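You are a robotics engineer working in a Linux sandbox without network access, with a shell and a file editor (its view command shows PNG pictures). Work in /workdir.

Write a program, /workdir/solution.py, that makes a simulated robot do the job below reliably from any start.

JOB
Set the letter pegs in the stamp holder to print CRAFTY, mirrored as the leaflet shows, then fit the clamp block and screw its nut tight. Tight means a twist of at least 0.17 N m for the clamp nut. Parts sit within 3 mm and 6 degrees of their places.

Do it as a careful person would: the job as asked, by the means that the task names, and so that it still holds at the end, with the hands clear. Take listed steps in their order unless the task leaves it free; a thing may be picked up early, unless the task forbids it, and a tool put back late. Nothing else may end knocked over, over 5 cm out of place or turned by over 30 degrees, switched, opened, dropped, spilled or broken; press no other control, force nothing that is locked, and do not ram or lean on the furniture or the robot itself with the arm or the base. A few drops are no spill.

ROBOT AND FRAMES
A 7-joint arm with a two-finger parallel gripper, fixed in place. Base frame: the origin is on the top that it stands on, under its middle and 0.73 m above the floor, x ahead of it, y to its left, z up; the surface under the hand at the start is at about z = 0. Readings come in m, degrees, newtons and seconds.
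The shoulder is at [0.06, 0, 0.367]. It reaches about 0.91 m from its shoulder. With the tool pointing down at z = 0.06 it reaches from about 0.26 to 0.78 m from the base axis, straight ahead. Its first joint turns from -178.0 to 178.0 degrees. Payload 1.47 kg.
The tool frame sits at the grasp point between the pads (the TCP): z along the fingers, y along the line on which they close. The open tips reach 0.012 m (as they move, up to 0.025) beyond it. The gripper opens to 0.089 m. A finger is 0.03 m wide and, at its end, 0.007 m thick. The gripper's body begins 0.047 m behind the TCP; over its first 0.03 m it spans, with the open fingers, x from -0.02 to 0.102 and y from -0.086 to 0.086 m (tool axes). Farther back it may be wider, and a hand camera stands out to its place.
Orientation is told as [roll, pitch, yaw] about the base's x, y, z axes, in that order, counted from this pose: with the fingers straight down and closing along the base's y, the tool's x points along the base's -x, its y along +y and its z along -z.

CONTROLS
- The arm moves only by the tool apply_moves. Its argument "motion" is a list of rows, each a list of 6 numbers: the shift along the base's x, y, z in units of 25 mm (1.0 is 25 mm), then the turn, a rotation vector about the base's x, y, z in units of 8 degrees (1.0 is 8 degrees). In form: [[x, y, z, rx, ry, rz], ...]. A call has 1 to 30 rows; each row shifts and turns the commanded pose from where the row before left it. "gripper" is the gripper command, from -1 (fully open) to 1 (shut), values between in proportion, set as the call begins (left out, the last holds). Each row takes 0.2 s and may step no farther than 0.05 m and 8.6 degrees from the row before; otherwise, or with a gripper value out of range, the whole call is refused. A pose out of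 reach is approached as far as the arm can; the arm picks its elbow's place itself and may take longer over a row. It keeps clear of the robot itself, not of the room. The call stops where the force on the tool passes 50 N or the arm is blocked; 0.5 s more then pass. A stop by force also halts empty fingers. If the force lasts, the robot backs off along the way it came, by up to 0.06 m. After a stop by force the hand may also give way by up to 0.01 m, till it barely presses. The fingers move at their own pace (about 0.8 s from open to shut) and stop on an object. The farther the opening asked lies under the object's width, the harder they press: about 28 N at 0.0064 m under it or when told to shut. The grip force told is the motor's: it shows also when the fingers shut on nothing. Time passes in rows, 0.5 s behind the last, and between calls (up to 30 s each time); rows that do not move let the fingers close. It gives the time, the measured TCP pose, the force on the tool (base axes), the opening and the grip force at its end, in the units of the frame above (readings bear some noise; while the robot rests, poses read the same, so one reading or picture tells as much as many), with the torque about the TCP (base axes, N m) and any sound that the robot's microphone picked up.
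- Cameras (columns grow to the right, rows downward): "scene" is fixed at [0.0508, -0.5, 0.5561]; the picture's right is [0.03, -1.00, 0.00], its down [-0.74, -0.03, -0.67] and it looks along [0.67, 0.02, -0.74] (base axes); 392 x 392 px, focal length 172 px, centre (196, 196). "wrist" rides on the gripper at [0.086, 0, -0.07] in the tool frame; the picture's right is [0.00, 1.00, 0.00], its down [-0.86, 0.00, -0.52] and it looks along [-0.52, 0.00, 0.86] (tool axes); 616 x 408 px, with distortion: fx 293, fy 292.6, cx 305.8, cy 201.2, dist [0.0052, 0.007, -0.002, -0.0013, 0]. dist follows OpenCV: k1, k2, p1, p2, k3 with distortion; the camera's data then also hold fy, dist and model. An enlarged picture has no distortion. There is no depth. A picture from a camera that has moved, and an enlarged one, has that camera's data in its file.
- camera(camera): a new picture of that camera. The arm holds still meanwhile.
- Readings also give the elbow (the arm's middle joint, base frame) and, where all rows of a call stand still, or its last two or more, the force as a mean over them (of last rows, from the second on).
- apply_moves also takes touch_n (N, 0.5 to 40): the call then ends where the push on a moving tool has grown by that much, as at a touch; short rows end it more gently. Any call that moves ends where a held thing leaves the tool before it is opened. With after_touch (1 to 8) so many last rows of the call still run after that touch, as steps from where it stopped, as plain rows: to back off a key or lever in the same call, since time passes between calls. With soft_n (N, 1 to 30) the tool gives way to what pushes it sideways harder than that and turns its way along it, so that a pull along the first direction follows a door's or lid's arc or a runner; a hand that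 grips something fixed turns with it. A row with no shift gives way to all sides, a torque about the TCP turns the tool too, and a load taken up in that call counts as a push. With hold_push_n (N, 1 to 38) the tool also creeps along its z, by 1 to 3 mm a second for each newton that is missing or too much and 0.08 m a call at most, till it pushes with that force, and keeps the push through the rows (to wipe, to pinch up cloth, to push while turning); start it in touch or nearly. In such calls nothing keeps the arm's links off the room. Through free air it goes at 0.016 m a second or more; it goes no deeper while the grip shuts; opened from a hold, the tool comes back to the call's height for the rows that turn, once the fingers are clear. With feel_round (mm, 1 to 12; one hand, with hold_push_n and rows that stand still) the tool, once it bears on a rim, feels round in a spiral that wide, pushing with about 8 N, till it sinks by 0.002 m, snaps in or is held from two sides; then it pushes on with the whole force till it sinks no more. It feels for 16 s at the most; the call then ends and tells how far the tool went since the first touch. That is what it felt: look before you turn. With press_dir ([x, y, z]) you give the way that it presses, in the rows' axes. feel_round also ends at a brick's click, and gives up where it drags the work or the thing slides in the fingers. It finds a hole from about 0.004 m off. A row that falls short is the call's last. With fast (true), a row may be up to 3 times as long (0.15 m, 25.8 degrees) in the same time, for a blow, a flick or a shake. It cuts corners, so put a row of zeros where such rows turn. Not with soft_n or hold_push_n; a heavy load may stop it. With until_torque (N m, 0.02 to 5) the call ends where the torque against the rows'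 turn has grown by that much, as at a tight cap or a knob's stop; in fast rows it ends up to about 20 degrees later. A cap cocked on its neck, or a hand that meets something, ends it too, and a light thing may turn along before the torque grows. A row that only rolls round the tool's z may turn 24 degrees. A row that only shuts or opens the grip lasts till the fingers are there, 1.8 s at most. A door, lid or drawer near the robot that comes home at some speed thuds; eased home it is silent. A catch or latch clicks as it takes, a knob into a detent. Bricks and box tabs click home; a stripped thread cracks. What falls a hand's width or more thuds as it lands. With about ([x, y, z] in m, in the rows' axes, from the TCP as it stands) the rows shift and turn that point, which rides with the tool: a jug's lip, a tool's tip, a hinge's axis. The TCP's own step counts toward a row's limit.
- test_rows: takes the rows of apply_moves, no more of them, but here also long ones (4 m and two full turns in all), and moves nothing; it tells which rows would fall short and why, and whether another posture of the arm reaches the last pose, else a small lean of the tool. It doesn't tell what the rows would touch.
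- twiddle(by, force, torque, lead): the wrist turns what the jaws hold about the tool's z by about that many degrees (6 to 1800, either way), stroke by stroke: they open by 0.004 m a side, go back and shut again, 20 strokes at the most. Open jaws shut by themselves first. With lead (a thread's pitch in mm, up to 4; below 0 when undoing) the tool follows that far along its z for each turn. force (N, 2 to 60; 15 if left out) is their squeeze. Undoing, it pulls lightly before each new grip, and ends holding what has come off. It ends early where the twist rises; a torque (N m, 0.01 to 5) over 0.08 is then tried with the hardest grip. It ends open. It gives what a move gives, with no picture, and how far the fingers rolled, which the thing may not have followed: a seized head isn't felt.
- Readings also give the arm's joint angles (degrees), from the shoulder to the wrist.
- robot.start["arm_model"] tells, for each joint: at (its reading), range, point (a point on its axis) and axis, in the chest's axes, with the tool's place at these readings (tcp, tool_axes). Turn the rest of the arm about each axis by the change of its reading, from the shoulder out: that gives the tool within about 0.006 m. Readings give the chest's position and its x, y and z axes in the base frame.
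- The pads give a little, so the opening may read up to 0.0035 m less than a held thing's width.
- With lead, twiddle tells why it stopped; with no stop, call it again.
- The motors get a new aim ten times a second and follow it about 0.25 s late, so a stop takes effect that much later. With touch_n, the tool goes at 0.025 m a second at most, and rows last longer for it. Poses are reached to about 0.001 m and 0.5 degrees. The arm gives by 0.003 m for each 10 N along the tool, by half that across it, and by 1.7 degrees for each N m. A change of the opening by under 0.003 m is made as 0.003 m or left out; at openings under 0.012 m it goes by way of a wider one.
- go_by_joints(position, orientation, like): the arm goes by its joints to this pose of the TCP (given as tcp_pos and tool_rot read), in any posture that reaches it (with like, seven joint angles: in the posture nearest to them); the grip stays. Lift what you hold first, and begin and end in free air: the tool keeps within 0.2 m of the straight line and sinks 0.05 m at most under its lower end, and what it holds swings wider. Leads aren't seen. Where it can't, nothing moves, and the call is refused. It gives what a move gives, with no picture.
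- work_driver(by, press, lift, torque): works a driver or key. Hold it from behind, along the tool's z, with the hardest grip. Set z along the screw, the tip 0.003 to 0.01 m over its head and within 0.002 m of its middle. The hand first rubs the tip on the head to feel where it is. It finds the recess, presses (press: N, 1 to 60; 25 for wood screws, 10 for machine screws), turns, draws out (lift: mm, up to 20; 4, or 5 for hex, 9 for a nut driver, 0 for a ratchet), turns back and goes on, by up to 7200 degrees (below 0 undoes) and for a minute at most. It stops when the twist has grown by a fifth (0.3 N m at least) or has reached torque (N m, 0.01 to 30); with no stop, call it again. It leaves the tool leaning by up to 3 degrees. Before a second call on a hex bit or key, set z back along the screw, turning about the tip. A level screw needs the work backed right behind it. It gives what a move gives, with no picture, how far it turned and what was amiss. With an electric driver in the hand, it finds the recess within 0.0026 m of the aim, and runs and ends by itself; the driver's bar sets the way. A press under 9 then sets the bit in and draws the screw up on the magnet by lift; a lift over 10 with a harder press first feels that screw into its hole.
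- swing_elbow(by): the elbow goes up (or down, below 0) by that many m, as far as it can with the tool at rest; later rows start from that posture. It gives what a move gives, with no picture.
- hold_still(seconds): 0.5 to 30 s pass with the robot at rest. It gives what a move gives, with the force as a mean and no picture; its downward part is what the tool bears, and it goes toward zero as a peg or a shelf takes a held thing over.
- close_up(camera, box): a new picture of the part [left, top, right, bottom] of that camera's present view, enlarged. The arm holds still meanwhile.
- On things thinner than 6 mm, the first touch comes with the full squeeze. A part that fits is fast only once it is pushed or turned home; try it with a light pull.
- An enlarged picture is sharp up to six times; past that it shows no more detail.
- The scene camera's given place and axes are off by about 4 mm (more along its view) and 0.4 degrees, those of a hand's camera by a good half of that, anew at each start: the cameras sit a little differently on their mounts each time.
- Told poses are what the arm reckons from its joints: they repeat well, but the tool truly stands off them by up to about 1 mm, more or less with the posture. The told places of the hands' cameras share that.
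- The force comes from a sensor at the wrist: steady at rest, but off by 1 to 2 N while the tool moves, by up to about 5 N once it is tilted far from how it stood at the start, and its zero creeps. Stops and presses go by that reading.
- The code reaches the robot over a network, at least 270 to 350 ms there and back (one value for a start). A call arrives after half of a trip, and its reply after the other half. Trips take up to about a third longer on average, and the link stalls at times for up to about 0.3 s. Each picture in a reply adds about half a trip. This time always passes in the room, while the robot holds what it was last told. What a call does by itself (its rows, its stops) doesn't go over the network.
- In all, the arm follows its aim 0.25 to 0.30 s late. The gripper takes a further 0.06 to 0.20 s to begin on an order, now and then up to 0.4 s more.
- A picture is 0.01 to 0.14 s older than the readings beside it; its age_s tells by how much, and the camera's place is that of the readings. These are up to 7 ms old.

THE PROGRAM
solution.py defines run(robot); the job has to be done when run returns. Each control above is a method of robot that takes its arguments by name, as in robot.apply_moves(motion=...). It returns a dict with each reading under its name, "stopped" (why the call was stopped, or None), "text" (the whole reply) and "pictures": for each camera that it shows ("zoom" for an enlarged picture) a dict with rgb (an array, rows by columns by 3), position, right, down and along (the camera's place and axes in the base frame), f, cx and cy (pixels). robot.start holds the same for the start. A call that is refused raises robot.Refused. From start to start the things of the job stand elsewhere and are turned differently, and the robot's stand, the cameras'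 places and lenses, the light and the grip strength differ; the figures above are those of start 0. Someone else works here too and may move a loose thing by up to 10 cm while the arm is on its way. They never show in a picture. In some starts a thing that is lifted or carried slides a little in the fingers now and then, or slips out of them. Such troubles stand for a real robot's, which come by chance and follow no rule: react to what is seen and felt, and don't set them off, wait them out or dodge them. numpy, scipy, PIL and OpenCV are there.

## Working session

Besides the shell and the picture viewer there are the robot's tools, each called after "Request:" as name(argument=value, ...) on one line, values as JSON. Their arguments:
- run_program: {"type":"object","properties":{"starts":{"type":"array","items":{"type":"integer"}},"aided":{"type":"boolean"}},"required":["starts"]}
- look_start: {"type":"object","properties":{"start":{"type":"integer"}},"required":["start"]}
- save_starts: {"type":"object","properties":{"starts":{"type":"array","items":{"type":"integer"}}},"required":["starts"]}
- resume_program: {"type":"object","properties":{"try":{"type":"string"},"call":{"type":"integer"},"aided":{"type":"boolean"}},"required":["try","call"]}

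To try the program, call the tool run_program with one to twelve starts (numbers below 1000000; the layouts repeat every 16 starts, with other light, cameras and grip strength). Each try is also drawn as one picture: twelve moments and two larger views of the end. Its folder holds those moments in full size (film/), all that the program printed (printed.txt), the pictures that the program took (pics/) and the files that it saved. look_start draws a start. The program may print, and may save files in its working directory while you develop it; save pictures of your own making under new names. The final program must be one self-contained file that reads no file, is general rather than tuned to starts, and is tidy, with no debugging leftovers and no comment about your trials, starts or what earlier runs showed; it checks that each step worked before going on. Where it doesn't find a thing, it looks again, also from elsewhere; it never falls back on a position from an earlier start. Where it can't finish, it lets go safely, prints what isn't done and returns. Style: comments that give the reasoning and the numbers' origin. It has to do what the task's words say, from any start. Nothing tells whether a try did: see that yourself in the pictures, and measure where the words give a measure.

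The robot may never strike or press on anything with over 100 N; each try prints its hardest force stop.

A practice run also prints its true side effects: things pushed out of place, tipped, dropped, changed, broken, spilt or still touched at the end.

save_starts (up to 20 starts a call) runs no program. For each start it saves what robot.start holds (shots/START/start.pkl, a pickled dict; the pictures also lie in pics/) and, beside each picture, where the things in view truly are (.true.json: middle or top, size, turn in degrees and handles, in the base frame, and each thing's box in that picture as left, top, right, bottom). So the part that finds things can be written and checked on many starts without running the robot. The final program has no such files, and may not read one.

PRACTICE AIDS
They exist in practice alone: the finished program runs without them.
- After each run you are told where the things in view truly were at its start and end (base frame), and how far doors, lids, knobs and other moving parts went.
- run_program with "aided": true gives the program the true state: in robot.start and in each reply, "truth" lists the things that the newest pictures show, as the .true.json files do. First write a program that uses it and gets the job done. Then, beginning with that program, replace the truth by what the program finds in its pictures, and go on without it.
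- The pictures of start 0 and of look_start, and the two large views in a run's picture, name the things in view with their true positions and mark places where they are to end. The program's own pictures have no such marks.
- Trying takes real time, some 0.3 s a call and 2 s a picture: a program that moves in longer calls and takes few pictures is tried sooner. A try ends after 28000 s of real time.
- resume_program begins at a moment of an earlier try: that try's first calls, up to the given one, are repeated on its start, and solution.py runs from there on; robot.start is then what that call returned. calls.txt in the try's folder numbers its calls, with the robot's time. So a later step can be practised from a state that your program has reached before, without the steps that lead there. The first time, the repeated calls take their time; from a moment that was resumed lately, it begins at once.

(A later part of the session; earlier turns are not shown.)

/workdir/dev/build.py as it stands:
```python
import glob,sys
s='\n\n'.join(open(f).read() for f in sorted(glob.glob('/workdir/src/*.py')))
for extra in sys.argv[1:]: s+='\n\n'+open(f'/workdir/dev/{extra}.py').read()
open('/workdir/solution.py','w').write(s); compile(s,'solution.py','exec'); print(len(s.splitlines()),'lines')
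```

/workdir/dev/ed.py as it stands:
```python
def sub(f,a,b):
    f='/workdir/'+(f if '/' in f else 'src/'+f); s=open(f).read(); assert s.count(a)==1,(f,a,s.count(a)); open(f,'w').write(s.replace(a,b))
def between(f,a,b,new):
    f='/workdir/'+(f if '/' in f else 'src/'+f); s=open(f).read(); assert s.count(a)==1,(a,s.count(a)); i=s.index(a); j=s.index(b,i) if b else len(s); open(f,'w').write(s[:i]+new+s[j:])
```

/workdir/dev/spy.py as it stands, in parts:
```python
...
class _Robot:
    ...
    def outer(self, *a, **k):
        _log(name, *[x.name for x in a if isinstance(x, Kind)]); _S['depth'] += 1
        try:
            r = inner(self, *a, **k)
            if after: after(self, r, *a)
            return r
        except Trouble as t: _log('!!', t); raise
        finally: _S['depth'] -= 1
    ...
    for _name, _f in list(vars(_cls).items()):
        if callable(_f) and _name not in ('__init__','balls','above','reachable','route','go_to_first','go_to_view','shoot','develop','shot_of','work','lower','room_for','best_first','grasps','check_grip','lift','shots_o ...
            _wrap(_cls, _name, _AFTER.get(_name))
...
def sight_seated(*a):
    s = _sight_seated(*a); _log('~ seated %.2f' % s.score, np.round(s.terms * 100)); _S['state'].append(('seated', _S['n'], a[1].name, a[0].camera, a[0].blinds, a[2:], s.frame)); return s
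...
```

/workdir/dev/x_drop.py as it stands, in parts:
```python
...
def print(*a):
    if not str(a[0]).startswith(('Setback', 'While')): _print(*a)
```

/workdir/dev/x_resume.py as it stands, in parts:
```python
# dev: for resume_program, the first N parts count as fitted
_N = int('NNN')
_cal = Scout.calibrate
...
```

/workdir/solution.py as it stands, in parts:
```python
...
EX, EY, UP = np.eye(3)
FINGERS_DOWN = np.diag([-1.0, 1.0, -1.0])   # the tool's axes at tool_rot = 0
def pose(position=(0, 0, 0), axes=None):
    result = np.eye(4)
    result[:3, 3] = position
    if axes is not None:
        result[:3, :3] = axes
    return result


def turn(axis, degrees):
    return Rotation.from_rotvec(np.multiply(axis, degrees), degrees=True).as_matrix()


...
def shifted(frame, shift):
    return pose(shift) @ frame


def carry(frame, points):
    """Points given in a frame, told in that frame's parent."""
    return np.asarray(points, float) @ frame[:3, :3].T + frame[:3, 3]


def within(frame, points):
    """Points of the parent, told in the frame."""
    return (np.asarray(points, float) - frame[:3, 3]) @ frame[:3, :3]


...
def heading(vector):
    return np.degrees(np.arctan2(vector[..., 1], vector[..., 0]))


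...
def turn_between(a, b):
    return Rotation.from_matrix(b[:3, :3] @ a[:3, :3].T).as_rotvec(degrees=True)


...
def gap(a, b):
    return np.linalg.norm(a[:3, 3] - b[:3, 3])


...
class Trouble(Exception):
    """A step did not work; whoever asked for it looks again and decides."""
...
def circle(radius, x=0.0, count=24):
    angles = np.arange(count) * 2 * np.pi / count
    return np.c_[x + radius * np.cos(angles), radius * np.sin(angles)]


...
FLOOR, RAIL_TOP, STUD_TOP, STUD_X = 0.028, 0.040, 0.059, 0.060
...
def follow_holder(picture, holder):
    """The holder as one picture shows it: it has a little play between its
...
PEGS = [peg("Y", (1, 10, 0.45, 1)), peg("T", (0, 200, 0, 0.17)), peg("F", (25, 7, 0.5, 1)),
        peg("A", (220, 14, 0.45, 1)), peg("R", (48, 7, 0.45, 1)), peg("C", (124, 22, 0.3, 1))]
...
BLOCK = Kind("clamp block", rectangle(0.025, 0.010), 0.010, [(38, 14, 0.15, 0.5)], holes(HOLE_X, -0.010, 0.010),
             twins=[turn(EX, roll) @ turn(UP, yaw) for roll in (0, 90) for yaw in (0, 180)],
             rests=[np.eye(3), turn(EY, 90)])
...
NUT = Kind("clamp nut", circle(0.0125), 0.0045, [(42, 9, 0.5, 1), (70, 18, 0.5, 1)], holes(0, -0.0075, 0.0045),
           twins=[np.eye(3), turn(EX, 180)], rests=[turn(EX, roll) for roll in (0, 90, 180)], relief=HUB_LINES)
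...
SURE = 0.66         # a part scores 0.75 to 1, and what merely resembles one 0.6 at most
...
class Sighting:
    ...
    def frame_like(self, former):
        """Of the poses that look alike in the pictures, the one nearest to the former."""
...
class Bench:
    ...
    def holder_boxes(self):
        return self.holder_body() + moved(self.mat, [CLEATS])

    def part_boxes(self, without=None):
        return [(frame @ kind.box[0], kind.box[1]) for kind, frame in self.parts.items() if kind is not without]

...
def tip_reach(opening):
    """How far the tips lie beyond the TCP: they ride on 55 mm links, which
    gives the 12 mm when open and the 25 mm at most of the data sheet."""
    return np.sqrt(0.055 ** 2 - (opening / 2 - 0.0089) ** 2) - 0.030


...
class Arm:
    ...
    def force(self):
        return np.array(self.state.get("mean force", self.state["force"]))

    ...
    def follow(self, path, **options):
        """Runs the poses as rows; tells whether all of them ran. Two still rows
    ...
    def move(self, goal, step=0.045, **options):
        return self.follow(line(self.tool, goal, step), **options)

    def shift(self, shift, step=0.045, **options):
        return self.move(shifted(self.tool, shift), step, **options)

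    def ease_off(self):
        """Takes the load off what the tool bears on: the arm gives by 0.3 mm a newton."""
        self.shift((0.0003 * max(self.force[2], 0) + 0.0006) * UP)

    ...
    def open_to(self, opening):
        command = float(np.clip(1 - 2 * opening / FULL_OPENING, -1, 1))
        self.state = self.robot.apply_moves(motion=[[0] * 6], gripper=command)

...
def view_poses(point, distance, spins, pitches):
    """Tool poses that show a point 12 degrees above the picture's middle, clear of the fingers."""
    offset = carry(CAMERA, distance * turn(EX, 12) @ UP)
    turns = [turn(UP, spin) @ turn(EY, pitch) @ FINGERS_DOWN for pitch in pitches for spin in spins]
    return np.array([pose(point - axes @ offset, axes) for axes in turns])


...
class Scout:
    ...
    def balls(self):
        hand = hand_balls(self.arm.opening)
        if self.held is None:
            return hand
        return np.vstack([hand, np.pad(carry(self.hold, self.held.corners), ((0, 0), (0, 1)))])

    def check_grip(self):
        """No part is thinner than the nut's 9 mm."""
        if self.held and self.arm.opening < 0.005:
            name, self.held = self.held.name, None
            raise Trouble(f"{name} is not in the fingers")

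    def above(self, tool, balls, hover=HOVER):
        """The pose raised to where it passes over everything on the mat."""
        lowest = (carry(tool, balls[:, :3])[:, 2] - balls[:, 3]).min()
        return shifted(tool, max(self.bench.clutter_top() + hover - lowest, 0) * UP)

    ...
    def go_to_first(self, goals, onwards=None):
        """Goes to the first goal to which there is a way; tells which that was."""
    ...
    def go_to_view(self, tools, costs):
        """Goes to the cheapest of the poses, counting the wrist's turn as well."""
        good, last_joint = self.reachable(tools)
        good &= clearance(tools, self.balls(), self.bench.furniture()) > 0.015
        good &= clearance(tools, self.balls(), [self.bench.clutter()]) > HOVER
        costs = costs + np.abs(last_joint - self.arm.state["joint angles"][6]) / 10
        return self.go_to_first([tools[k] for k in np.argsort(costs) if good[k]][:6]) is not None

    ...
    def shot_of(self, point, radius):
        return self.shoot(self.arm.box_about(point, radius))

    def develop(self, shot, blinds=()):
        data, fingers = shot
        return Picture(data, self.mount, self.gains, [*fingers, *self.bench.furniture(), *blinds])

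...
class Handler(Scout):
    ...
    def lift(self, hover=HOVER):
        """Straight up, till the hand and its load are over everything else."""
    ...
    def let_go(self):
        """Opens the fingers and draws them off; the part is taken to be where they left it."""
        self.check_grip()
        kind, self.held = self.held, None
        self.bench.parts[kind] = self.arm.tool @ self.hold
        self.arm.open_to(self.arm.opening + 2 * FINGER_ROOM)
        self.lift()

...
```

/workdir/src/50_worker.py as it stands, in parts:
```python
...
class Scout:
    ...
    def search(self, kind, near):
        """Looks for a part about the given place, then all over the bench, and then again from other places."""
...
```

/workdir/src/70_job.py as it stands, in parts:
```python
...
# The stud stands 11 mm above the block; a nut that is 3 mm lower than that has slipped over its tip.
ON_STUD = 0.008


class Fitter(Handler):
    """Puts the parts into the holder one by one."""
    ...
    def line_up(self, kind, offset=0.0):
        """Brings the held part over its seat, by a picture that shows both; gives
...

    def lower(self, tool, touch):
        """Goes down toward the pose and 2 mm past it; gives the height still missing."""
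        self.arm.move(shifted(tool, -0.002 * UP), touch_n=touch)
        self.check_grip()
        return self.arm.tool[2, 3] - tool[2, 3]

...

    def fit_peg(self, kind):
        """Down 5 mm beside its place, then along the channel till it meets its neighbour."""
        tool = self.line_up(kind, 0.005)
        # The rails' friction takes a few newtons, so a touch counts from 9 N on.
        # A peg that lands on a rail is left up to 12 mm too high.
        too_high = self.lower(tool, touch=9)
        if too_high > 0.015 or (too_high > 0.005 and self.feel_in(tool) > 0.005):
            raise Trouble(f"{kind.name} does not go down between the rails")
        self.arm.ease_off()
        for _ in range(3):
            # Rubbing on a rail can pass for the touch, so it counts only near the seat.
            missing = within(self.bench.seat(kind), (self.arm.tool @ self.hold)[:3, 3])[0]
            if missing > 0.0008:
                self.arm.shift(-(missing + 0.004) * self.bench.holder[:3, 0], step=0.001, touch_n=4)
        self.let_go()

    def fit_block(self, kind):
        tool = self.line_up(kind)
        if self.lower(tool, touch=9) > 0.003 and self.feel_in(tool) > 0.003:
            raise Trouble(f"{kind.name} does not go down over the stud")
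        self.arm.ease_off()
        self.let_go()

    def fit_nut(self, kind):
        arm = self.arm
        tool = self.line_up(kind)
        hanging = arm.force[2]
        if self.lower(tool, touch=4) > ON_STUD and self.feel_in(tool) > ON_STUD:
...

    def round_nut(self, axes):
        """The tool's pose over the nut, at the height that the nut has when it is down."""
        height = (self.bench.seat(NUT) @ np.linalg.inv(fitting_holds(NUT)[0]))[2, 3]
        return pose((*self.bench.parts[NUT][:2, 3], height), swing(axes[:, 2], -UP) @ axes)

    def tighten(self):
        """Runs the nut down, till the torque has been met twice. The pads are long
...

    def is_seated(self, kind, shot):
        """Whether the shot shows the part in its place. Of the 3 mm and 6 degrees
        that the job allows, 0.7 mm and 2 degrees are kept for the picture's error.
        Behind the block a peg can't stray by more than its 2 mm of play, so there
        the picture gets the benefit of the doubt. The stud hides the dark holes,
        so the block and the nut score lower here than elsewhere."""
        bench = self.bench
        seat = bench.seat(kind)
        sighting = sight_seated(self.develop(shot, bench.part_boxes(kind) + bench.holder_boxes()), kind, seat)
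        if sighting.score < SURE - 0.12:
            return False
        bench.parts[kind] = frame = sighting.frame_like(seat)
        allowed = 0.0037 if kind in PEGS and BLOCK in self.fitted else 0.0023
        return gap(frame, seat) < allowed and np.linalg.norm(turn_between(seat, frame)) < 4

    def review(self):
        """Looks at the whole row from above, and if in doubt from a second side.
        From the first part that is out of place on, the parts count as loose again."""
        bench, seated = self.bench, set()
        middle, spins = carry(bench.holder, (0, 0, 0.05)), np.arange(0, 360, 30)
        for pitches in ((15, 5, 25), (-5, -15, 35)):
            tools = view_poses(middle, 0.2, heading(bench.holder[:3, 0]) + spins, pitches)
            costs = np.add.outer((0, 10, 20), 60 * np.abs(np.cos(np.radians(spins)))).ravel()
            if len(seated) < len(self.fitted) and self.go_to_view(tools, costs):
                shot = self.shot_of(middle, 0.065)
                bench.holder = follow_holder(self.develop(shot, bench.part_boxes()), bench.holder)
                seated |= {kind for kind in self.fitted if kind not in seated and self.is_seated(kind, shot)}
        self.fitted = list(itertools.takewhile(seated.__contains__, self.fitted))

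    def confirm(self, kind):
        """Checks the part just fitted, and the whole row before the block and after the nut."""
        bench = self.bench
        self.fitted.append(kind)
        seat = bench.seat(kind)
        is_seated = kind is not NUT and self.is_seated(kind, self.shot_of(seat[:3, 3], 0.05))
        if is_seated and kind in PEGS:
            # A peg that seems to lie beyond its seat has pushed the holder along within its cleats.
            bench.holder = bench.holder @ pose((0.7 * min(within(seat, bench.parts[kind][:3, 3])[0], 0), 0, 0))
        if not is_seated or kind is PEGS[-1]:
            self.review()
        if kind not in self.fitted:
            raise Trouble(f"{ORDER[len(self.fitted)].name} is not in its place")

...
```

View /workdir/pics/show.png

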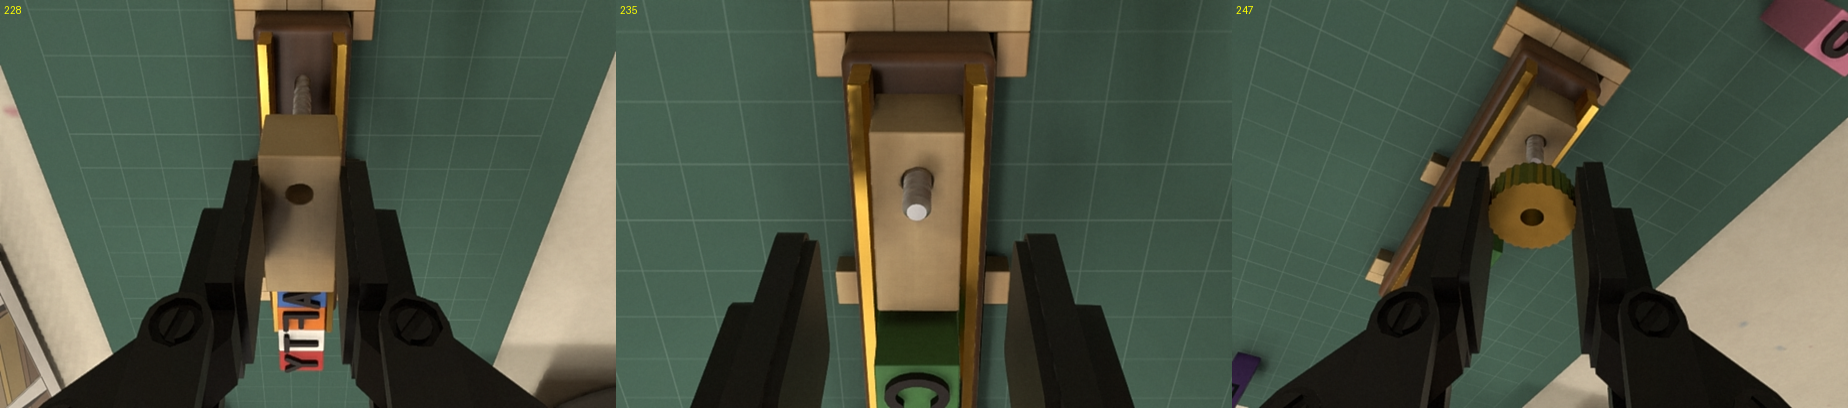

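```bash
cd /workdir; cat > dev/probe_truth.py <<'EOF'
def run(robot):
    s = robot.start
    print({k: s[k] for k in s if k in ('tcp_pos', 'tool_rot', 'force', 'gripper_width', 'stopped', 'fingers rolled')})
    r = robot.camera(camera='scene')
    T = r['truth'] if isinstance(r['truth'], list) else list(r['truth'].values())
    print([(t['name'][:9], t['centre'], t.get('tilt')) for t in T if t['name'].split()[0] in ('red', 'green', 'clamp') or 'holder' in t['name']])
EOF
cp dev/probe_truth.py solution.py
```

```text
(no output)
```

Request:
resume_program(try="046_start120", call=221, aided=true)

```text
start 120: the program ran to its end; ended at 509 s after 1 calls; force stops 0; side effects: none; picture: runs/047_start120/film.png
truly, at the start (base frame, m): white letter peg middle [0.289, -0.08, 0.024], turned -32.0 degrees; orange letter peg middle [0.18, -0.357, 0.024], turned -4.0 degrees; blue letter peg middle [0.408, -0.343, 0.024], turned -117.0 degrees; yellow letter peg middle [0.348, -0.412, 0.024], turned 34.0 degrees; green letter peg middle [0.13, -0.315, 0.008], turned -46.0 degrees; clamp block middle [0.305, -0.18, 0.016], turned 105.0 degrees; clamp nut middle [0.279, -0.664, 0.006], turned 23.0 degrees; pink letter peg middle [0.21, -0.445, 0.024], turned -90.0 degrees; stamp holder middle [0.28, -0.305, 0.033], turned -90.0 degrees; stamp project board middle [0.28, -0.305, 0.007], turned -90.0 degrees; stamp leaflet middle [0.55, -0.232, 0.133], turned -92.0 degrees; purple letter peg middle [0.35, -0.075, 0.024], turned 0.0 degrees
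truly, at the end (base frame, m): white letter peg middle [0.28, -0.256, 0.046], turned -90.0 degrees; orange letter peg middle [0.28, -0.272, 0.046], turned -90.0 degrees; blue letter peg middle [0.28, -0.288, 0.046], turned -90.0 degrees; yellow letter peg middle [0.28, -0.303, 0.046], turned -90.0 degrees; green letter peg middle [0.28, -0.319, 0.046], turned -90.0 degrees; clamp block middle [0.28, -0.352, 0.038], turned -90.0 degrees; clamp nut middle [0.28, -0.364, 0.056], turned 135.0 degrees; stamp holder middle [0.28, -0.304, 0.033], turned -90.0 degrees; stamp project board middle [0.28, -0.305, 0.007], turned -90.0 degrees; pink letter peg middle [0.21, -0.445, 0.024], turned -90.0 degrees; stamp leaflet middle [0.55, -0.232, 0.133], turned -92.0 degrees; purple letter peg middle [0.35, -0.075, 0.024], turned 0.0 degrees; sample on an easel middle [0.56, -0.677, 0.119], turned -102.0 degrees
{'stopped': None, 'tcp_pos': [0.2803, -0.365, 0.0756], 'tool_rot': [0.2, 0.1, -60.3], 'force': [0.0, 0.0, 0.0], 'gripper_width': 0.0364, 'fingers rolled': 720.0}
[('green let', [0.28, -0.319, 0.046], 0), ('clamp blo', [0.28, -0.352, 0.038], 0), ('clamp nut', [0.28, -0.364, 0.056], 0), ('stamp hol', [0.28, -0.304, 0.033], 0)]
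```

Request:
resume_program(try="046_start120", call=216, aided=true)

```text
start 120: the program ran to its end; ended at 413 s after 1 calls; force stops 0; side effects: st nut is still touched; picture: runs/048_start120/film.png
truly, at the start (base frame, m): white letter peg middle [0.289, -0.08, 0.024], turned -32.0 degrees; orange letter peg middle [0.18, -0.357, 0.024], turned -4.0 degrees; blue letter peg middle [0.408, -0.343, 0.024], turned -117.0 degrees; yellow letter peg middle [0.348, -0.412, 0.024], turned 34.0 degrees; green letter peg middle [0.13, -0.315, 0.008], turned -46.0 degrees; clamp block middle [0.305, -0.18, 0.016], turned 105.0 degrees; clamp nut middle [0.279, -0.664, 0.006], turned 23.0 degrees; pink letter peg middle [0.21, -0.445, 0.024], turned -90.0 degrees; stamp holder middle [0.28, -0.305, 0.033], turned -90.0 degrees; stamp project board middle [0.28, -0.305, 0.007], turned -90.0 degrees; stamp leaflet middle [0.55, -0.232, 0.133], turned -92.0 degrees; purple letter peg middle [0.35, -0.075, 0.024], turned 0.0 degrees
truly, at the end (base frame, m): green letter peg middle [0.28, -0.319, 0.046], turned -90.0 degrees; clamp block middle [0.28, -0.352, 0.038], turned -90.0 degrees; clamp nut middle [0.28, -0.365, 0.06], turned 136.0 degrees; stamp holder middle [0.28, -0.305, 0.033], turned -90.0 degrees; stamp project board middle [0.28, -0.305, 0.007], turned -90.0 degrees; pink letter peg middle [0.21, -0.445, 0.024], turned -90.0 degrees; stamp leaflet middle [0.55, -0.232, 0.133], turned -92.0 degrees; purple letter peg middle [0.35, -0.075, 0.024], turned 0.0 degrees; sample on an easel middle [0.56, -0.677, 0.119], turned -102.0 degrees
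{'stopped': None, 'tcp_pos': [0.2796, -0.3638, 0.0777], 'tool_rot': [0.1, 0.2, 119.8], 'force': [-0.3, 0.1, 0.1], 'gripper_width': 0.0241}
[('green let', [0.28, -0.319, 0.046], 0), ('clamp blo', [0.28, -0.352, 0.038], 0), ('clamp nut', [0.28, -0.365, 0.06], 0), ('stamp hol', [0.28, -0.305, 0.033], 0)]
```

Request:
resume_program(try="046_start120", call=212, aided=true)

```text
start 120: the program ran to its end; ended at 403 s after 1 calls; force stops 0; side effects: st nut is still touched; picture: runs/049_start120/film.png
truly, at the start (base frame, m): white letter peg middle [0.289, -0.08, 0.024], turned -32.0 degrees; orange letter peg middle [0.18, -0.357, 0.024], turned -4.0 degrees; blue letter peg middle [0.408, -0.343, 0.024], turned -117.0 degrees; yellow letter peg middle [0.348, -0.412, 0.024], turned 34.0 degrees; green letter peg middle [0.13, -0.315, 0.008], turned -46.0 degrees; clamp block middle [0.305, -0.18, 0.016], turned 105.0 degrees; clamp nut middle [0.279, -0.664, 0.006], turned 23.0 degrees; pink letter peg middle [0.21, -0.445, 0.024], turned -90.0 degrees; stamp holder middle [0.28, -0.305, 0.033], turned -90.0 degrees; stamp project board middle [0.28, -0.305, 0.007], turned -90.0 degrees; stamp leaflet middle [0.55, -0.232, 0.133], turned -92.0 degrees; purple letter peg middle [0.35, -0.075, 0.024], turned 0.0 degrees
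truly, at the end (base frame, m): green letter peg middle [0.281, -0.316, 0.046], turned -90.0 degrees; clamp block middle [0.281, -0.352, 0.038], turned -90.0 degrees; clamp nut middle [0.283, -0.366, 0.065], turned 142.0 degrees; stamp holder middle [0.281, -0.305, 0.033], turned -90.0 degrees; stamp project board middle [0.28, -0.305, 0.007], turned -90.0 degrees; pink letter peg middle [0.21, -0.445, 0.024], turned -90.0 degrees; stamp leaflet middle [0.55, -0.232, 0.133], turned -92.0 degrees; purple letter peg middle [0.35, -0.075, 0.024], turned 0.0 degrees; sample on an easel middle [0.56, -0.677, 0.119], turned -102.0 degrees
{'stopped': "stopped in row 1: the force on the tool changed by as much as was asked; the commanded pose now lies on the row's line, as far along as the tool got", 'tcp_pos': [0.2823, -0.3654, 0.0878], 'tool_rot': [0.0, 1.7, 119.9], 'force': [-0.2, 0.3, 0.1], 'gripper_width': 0.0248}
[('green let', [0.281, -0.316, 0.046], 0), ('clamp blo', [0.281, -0.352, 0.038], 0), ('clamp nut', [0.283, -0.367, 0.065], 3), ('stamp hol', [0.281, -0.305, 0.033], 0)]
```

```bash
cd /workdir && python dev/build.py
python - <<'EOF'
import glob,re
n=0
for d in sorted(glob.glob('/workdir/runs/0[234]*')):
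    try: L=open(d+'/log.txt').read().splitlines()
    except Exception: continue
    for i,l in enumerate(L):
        if 'fit_nut' in l:
            seg=[]
            for m in L[i+1:i+16]:
                if 'tighten' in m or 'recover' in m: break
                seg.append(m)
            held=[m for m in seg if '~ held' in m]; hold=[m for m in seg if '= hold' in m]
            if not held or not hold: continue
            n+=1
            was=re.search(r'was (\[.*?\])',held[0])[1]; now=re.search(r'hold (\[.*?\])',hold[0])[1]
            feel=any('feel_in' in m for m in seg); sw=re.search(r'swivel (\S+)',hold[0])[1]
            if feel or was!=now:
                z=[re.search(r'z(0\.\d+)',m)[1] for m in seg if " . " in m]
                print(d.split('/')[-1],held[0].split()[4],'was',was,'true',(re.search(r'true (\[.*?\])',held[0]) or [0,''])[1],'now',now if was!=now else 'same',sw,'err',(re.search(r'err (\[.*?\])',hold[0]) or [0,''])[1],'FEEL' if feel else '',z)
print(n,'nut fits')
EOF
```

```text
2084 lines
022_start7 0.86 was [-0.7  0.  21.8] true [ 0.3 -0.3 23.4] now [-0.8  0.  23.6] 1.5 err [-0.4 -1.1 -1.7]  ['0.0880', '0.0804']
025_start7 0.88 was [-0.8  0.  21.9] true [-0.3 -0.4 25.8] now [-0.8  0.  24.9] -0.3 err [ 0.1 -0.6 -0.6]  ['0.0850']
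026_start26 0.96 was [-0.   0.  22.1] true [ 1.4 -0.9 23.2] now same 0.0 err [-1.6  0.5 -0.4] FEEL ['0.0878', '0.0826']
027_start36 0.92 was [ 0.1  0.  21.9] true [-0.1 -0.6 23.5] now same 0.0 err [-0.5 -0.4  0.1] FEEL ['0.0884', '0.0832']
027_start39 0.95 was [-0.3  0.  21.5] true [ 0.8  0.1 26.7] now [-0.3  0.  26.2] 0.7 err [-0.6 -0.9 -1. ]  []
027_start39 0.97 was [-0.3  0.  22.5] true [ 0.2  0.5 23.4] now same 0.0 err [-0.7 -0.1 -0.6] FEEL ['0.0880', '0.0822']
027_start44 0.96 was [-0.   0.  21.8] true [-0.2  1.  26.1] now [-0.   0.  25.3] 0.5 err [ 1.   0.2 -0.7]  ['0.0863']
030_start35 0.95 was [ 0.3  0.  21.6] true [ 0.3 -0.4 26.9] now [ 0.3  0.  24.9] -0.6 err [-0.  -0.4  0.5]  ['0.0869']
031_start58 0.96 was [-0.   0.  21.9] true [ 0.3 -0.3 23.6] now same 0.0 err [-0.4  0.1  0.2] FEEL ['0.0871', '0.0833']
037_start78 0.99 was [-0.7  0.  21.9] true [ 0.1 -0.5 20.2] now [-0.7  0.  19.9] 0.0 err [-0.2 -0.9 -1.2]  ['0.0802']
038_start76 0.96 was [-0.1  0.  21.4] true [ 0.5 -0.3 23. ] now same 0.0 err [-0.5  0.5  0.1] FEEL ['0.0853', '0.0832']
041_start71 0.93 was [ 0.1  0.  22.1] true [ 1.4  0.2 23.4] now [ 0.1  0.  23.9] 1.2 err [-0.9 -1.1 -2. ] FEEL ['0.0879', '0.0822']
041_start95 0.97 was [ 0.8  0.  21.7] true [ 0.4  0.3 25.5] now [ 0.8  0.  23.2] -0.2 err [ 0.5 -0.1  0.8]  ['0.0848']
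044_start101 0.97 was [ 0.4  0.  21.8] true  now [ 0.4  0.  23.6] 0.6 err   ['0.0835']
044_start102 1.00 was [ 0.7  0.  21.5] true  now same 0.0 err  FEEL ['0.0869', '0.0824']
044_start103 0.94 was [ 0.2  0.  22. ] true  now same 0.0 err  FEEL ['0.0877', '0.0829']
044_start104 0.98 was [ 0.1  0.  21.8] true  now [ 0.1  0.  20. ] 1.0 err   ['0.0830']
044_start105 0.97 was [-0.5  0.  22.5] true  now same 0.0 err  FEEL ['0.0884', '0.0829']
56 nut fits
```

```bash
cd /workdir && cp -r src backup/src_$(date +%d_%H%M) && python - <<'EOF'
exec(open('/workdir/dev/ed.py').read())
p='/workdir/src/70_job.py'; s=open(p).read()
def rep(a,b):
    global s
    assert s.count(a)==1,a
    s=s.replace(a,b)
def span(a,b,new):
    global s
    i,j=s.index(a),s.index(b); assert i<j
    s=s[:i]+new+s[j:]
rep('''ON_STUD = 0.008
''','''ON_STUD = 0.008
# The stud's chamfer guides a hole from about 1 mm off, so these places cover an error of 3 mm.
TAPS = np.vstack([circle(0.0013, count=6), circle(0.0025, count=12)])
''')
span('    def lower(self','    def fit_peg(','''    def lower(self, tool, touch, step=0.045):
        """Goes down toward the pose and 2 mm past it; gives the height still missing."""
        self.arm.move(shifted(tool, -0.002 * UP), step, touch_n=touch)
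        self.check_grip()
        return self.arm.tool[2, 3] - tool[2, 3]

    def feel_in(self, tool):
        """With a peg on a rail, feels round till it slips past; gives the height still missing."""
        self.arm.follow([], hold_push_n=6, feel_round=3)
        self.check_grip()
        return self.arm.tool[2, 3] - tool[2, 3]

    def slip_over_stud(self, kind, touch, limit):
        """Lowers the held part till it is less than the limit too high. If it lands on
        the stud's tip, it is lifted and set down lightly at places round about: dragging
        it over the tip would jolt the holder, in which the pegs are still loose."""
        arm, tool = self.arm, self.line_up(kind)
        hanging = arm.force[2]
        if self.lower(tool, touch) < limit:
            return
        for place in TAPS:
            arm.ease_off()
            arm.shift(0.003 * UP, step=0.001)
            # A nut that has caught the thread brings the holder's 2 N along, and must not be lifted any farther.
            if arm.force[2] < hanging - 1:
                arm.shift(-0.003 * UP, step=0.001)
                return
            arm.move(shifted(tool, (*place, arm.tool[2, 3] - tool[2, 3])))
            if self.lower(shifted(tool, (*place, 0)), touch, step=0.0015) < limit:
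                return
        raise Trouble(f"{kind.name} does not go over the stud")

''')
span('    def fit_block(','    def round_nut(','''    def fit_block(self, kind):
        self.slip_over_stud(kind, touch=9, limit=0.003)
        self.arm.ease_off()
        self.let_go()

    def fit_nut(self, kind):
        self.slip_over_stud(kind, touch=4, limit=ON_STUD)
        self.bench.parts[kind], self.held = self.arm.tool @ self.hold, None
        self.tighten()

''')
span('    def is_seated(','    def confirm(','''    def is_seated(self, kind, shot):
        """Whether the shot shows the part in its place. Of the 3 mm and 6 degrees
        that the job allows, 0.7 mm and 2 degrees are kept for the picture's error.
        The stud hides the dark holes, so the block and the nut score lower here than elsewhere."""
        bench = self.bench
        seat = bench.seat(kind)
        sighting = sight_seated(self.develop(shot, bench.part_boxes(kind) + bench.holder_boxes()), kind, seat)
        if sighting.score < SURE - 0.12:
            return False
        bench.parts[kind] = frame = sighting.frame_like(seat)
        return gap(frame, seat) < 0.0023 and np.linalg.norm(turn_between(seat, frame)) < 4

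    def seated_parts(self):
        """Looks at the whole row from above, and if in doubt from a second side."""
        bench, seated = self.bench, set()
        middle, spins = carry(bench.holder, (0, 0, 0.05)), np.arange(0, 360, 30)
        for pitches in ((15, 5, 25), (-5, -15, 35)):
            tools = view_poses(middle, 0.2, heading(bench.holder[:3, 0]) + spins, pitches)
            costs = np.add.outer((0, 10, 20), 60 * np.abs(np.cos(np.radians(spins)))).ravel()
            if len(seated) < len(self.fitted) and self.go_to_view(tools, costs):
                shot = self.shot_of(middle, 0.065)
                bench.holder = follow_holder(self.develop(shot, bench.part_boxes()), bench.holder)
                seated |= {kind for kind in self.fitted if kind not in seated and self.is_seated(kind, shot)}
        return seated

    def slide_of(self, kind):
        """How far a part stands from its seat toward the open end."""
        return within(self.bench.seat(kind), self.bench.parts[kind][:3, 3])[0]

    def push_row_home(self):
        """Pushes the pegs back to the end wall. The shut fingers, 14 mm thick, go down to 3 mm
        over the block, midway between the last peg, at x = 0.02, and the nut's rim, at 0.0475."""
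        arm, holder = self.arm, self.bench.holder
        arm.open_to(0)
        tools = np.array([holder @ pose((0.035, 0, FLOOR + 0.023 + tip_reach(0)), turn(UP, spin) @ FINGERS_DOWN)
                          for spin in (90, -90)])
        index = self.go_to_first([self.above(tool, self.balls()) for tool in tools], tools[:, None])
        if index is not None and arm.move(tools[index], touch_n=3):
            arm.shift(-0.01 * holder[:3, 0], step=0.001, touch_n=3)
            arm.move(tools[index])
        self.lift()

    def review(self):
        """Checks the whole row. From the first part that is out of place on, the parts count as loose again."""
        seated = self.seated_parts()
        # The block leaves the pegs 3 mm of play, which is all that the job allows; a jolt may use it up.
        if BLOCK in seated and max(map(self.slide_of, PEGS)) > 0.0015:
            self.push_row_home()
            seated = self.seated_parts()
        self.fitted = list(itertools.takewhile(seated.__contains__, self.fitted))

''')
rep('''        seat = bench.seat(kind)
        is_seated = kind is not NUT and self.is_seated(kind, self.shot_of(seat[:3, 3], 0.05))
''','''        is_seated = kind is not NUT and self.is_seated(kind, self.shot_of(bench.seat(kind)[:3, 3], 0.05))
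''')
rep('''min(within(seat, bench.parts[kind][:3, 3])[0], 0)''','''min(self.slide_of(kind), 0)''')
open(p,'w').write(s)
EOF
sed -i "s/'pick_or_neighbour')/'pick_or_neighbour','slide_of','seated_parts')/" dev/spy.py
cat > dev/x_row.py <<'EOF'
# dev: resume with everything fitted; review the row once
_tend = Fitter.tend_spare
def _once(self):
    self.review(); print('fitted', len(self.fitted), [round(self.slide_of(k) * 1e3, 1) for k in PEGS])
Fitter.tend_spare = _once
EOF
python dev/build.py spy x_resume x_row; sed -i "s/int('NNN')/8/" solution.py; cat dev/x_off.py; grep -c "feel_in" runs/0[2-4]*/log.txt | grep -v ":0" | wc -l; grep -h -B9 "feel_in" runs/0[2-4]*/log.txt | grep -o "line_up .*" | sort | uniq -c
```

```text
2223 lines
# dev: spoil the line-up to test the feeling
_lu = Fitter.line_up
_OFF = dict(zip(ORDER, [(0,1.5),(0,-2.0),(0,2.5),(0,-3.0),(0,1.8),(0,-1.5),(1.5,-1.8),(-1.8,1.5)]))
def _lu2(self, kind, offset=0.0):
    tool = _lu(self, kind, offset); d = _OFF.pop(kind, (0, 0))
    tool = shifted(tool, self.bench.holder[:3, :2] @ d / 1000)
    self.arm.move(self.above(tool, self.balls())); return tool
Fitter.line_up = _lu2
12
      5 line_up clamp block
      9 line_up clamp nut
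      1 line_up peg F
      1 line_up peg T
```

Request:
resume_program(try="046_start120", call=238, aided=true)

```text
start 120: the program ran to its end; ended at 680 s after 54 calls; force stops 0; side effects: none; picture: runs/050_start120/film.png
truly, at the start (base frame, m): white letter peg middle [0.289, -0.08, 0.024], turned -32.0 degrees; orange letter peg middle [0.18, -0.357, 0.024], turned -4.0 degrees; blue letter peg middle [0.408, -0.343, 0.024], turned -117.0 degrees; yellow letter peg middle [0.348, -0.412, 0.024], turned 34.0 degrees; green letter peg middle [0.13, -0.315, 0.008], turned -46.0 degrees; clamp block middle [0.305, -0.18, 0.016], turned 105.0 degrees; clamp nut middle [0.279, -0.664, 0.006], turned 23.0 degrees; pink letter peg middle [0.21, -0.445, 0.024], turned -90.0 degrees; stamp holder middle [0.28, -0.305, 0.033], turned -90.0 degrees; stamp project board middle [0.28, -0.305, 0.007], turned -90.0 degrees; stamp leaflet middle [0.55, -0.232, 0.133], turned -92.0 degrees; purple letter peg middle [0.35, -0.075, 0.024], turned 0.0 degrees
truly, at the end (base frame, m): red letter peg middle [0.279, -0.24, 0.046], turned -90.0 degrees; white letter peg middle [0.279, -0.256, 0.046], turned -90.0 degrees; orange letter peg middle [0.279, -0.272, 0.046], turned -90.0 degrees; blue letter peg middle [0.279, -0.288, 0.046], turned -90.0 degrees; yellow letter peg middle [0.279, -0.304, 0.046], turned -90.0 degrees; green letter peg middle [0.279, -0.32, 0.046], turned -90.0 degrees; clamp block middle [0.279, -0.353, 0.038], turned -90.0 degrees; clamp nut middle [0.28, -0.365, 0.054], turned 127.0 degrees; stamp holder middle [0.28, -0.305, 0.033], turned -90.0 degrees; stamp project board middle [0.28, -0.305, 0.007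], turned -90.0 degrees; pink letter peg middle [0.21, -0.445, 0.024], turned -90.0 degrees; stamp leaflet middle [0.55, -0.232, 0.133], turned -92.0 degrees; purple letter peg middle [0.35, -0.075, 0.024], turned 0.0 degrees
fitted 0 [np.float64(3.3), np.float64(3.1), np.float64(2.6), np.float64(2.5), np.float64(2.2), np.float64(1.9)]
Stopped: peg Y is out of place, with the nut already on. Not done: fit peg Y, fit peg T, fit peg F, fit peg A, fit peg R, fit peg C, fit clamp block, fit clamp nut.
t 680 cpu 4 calls 52
```

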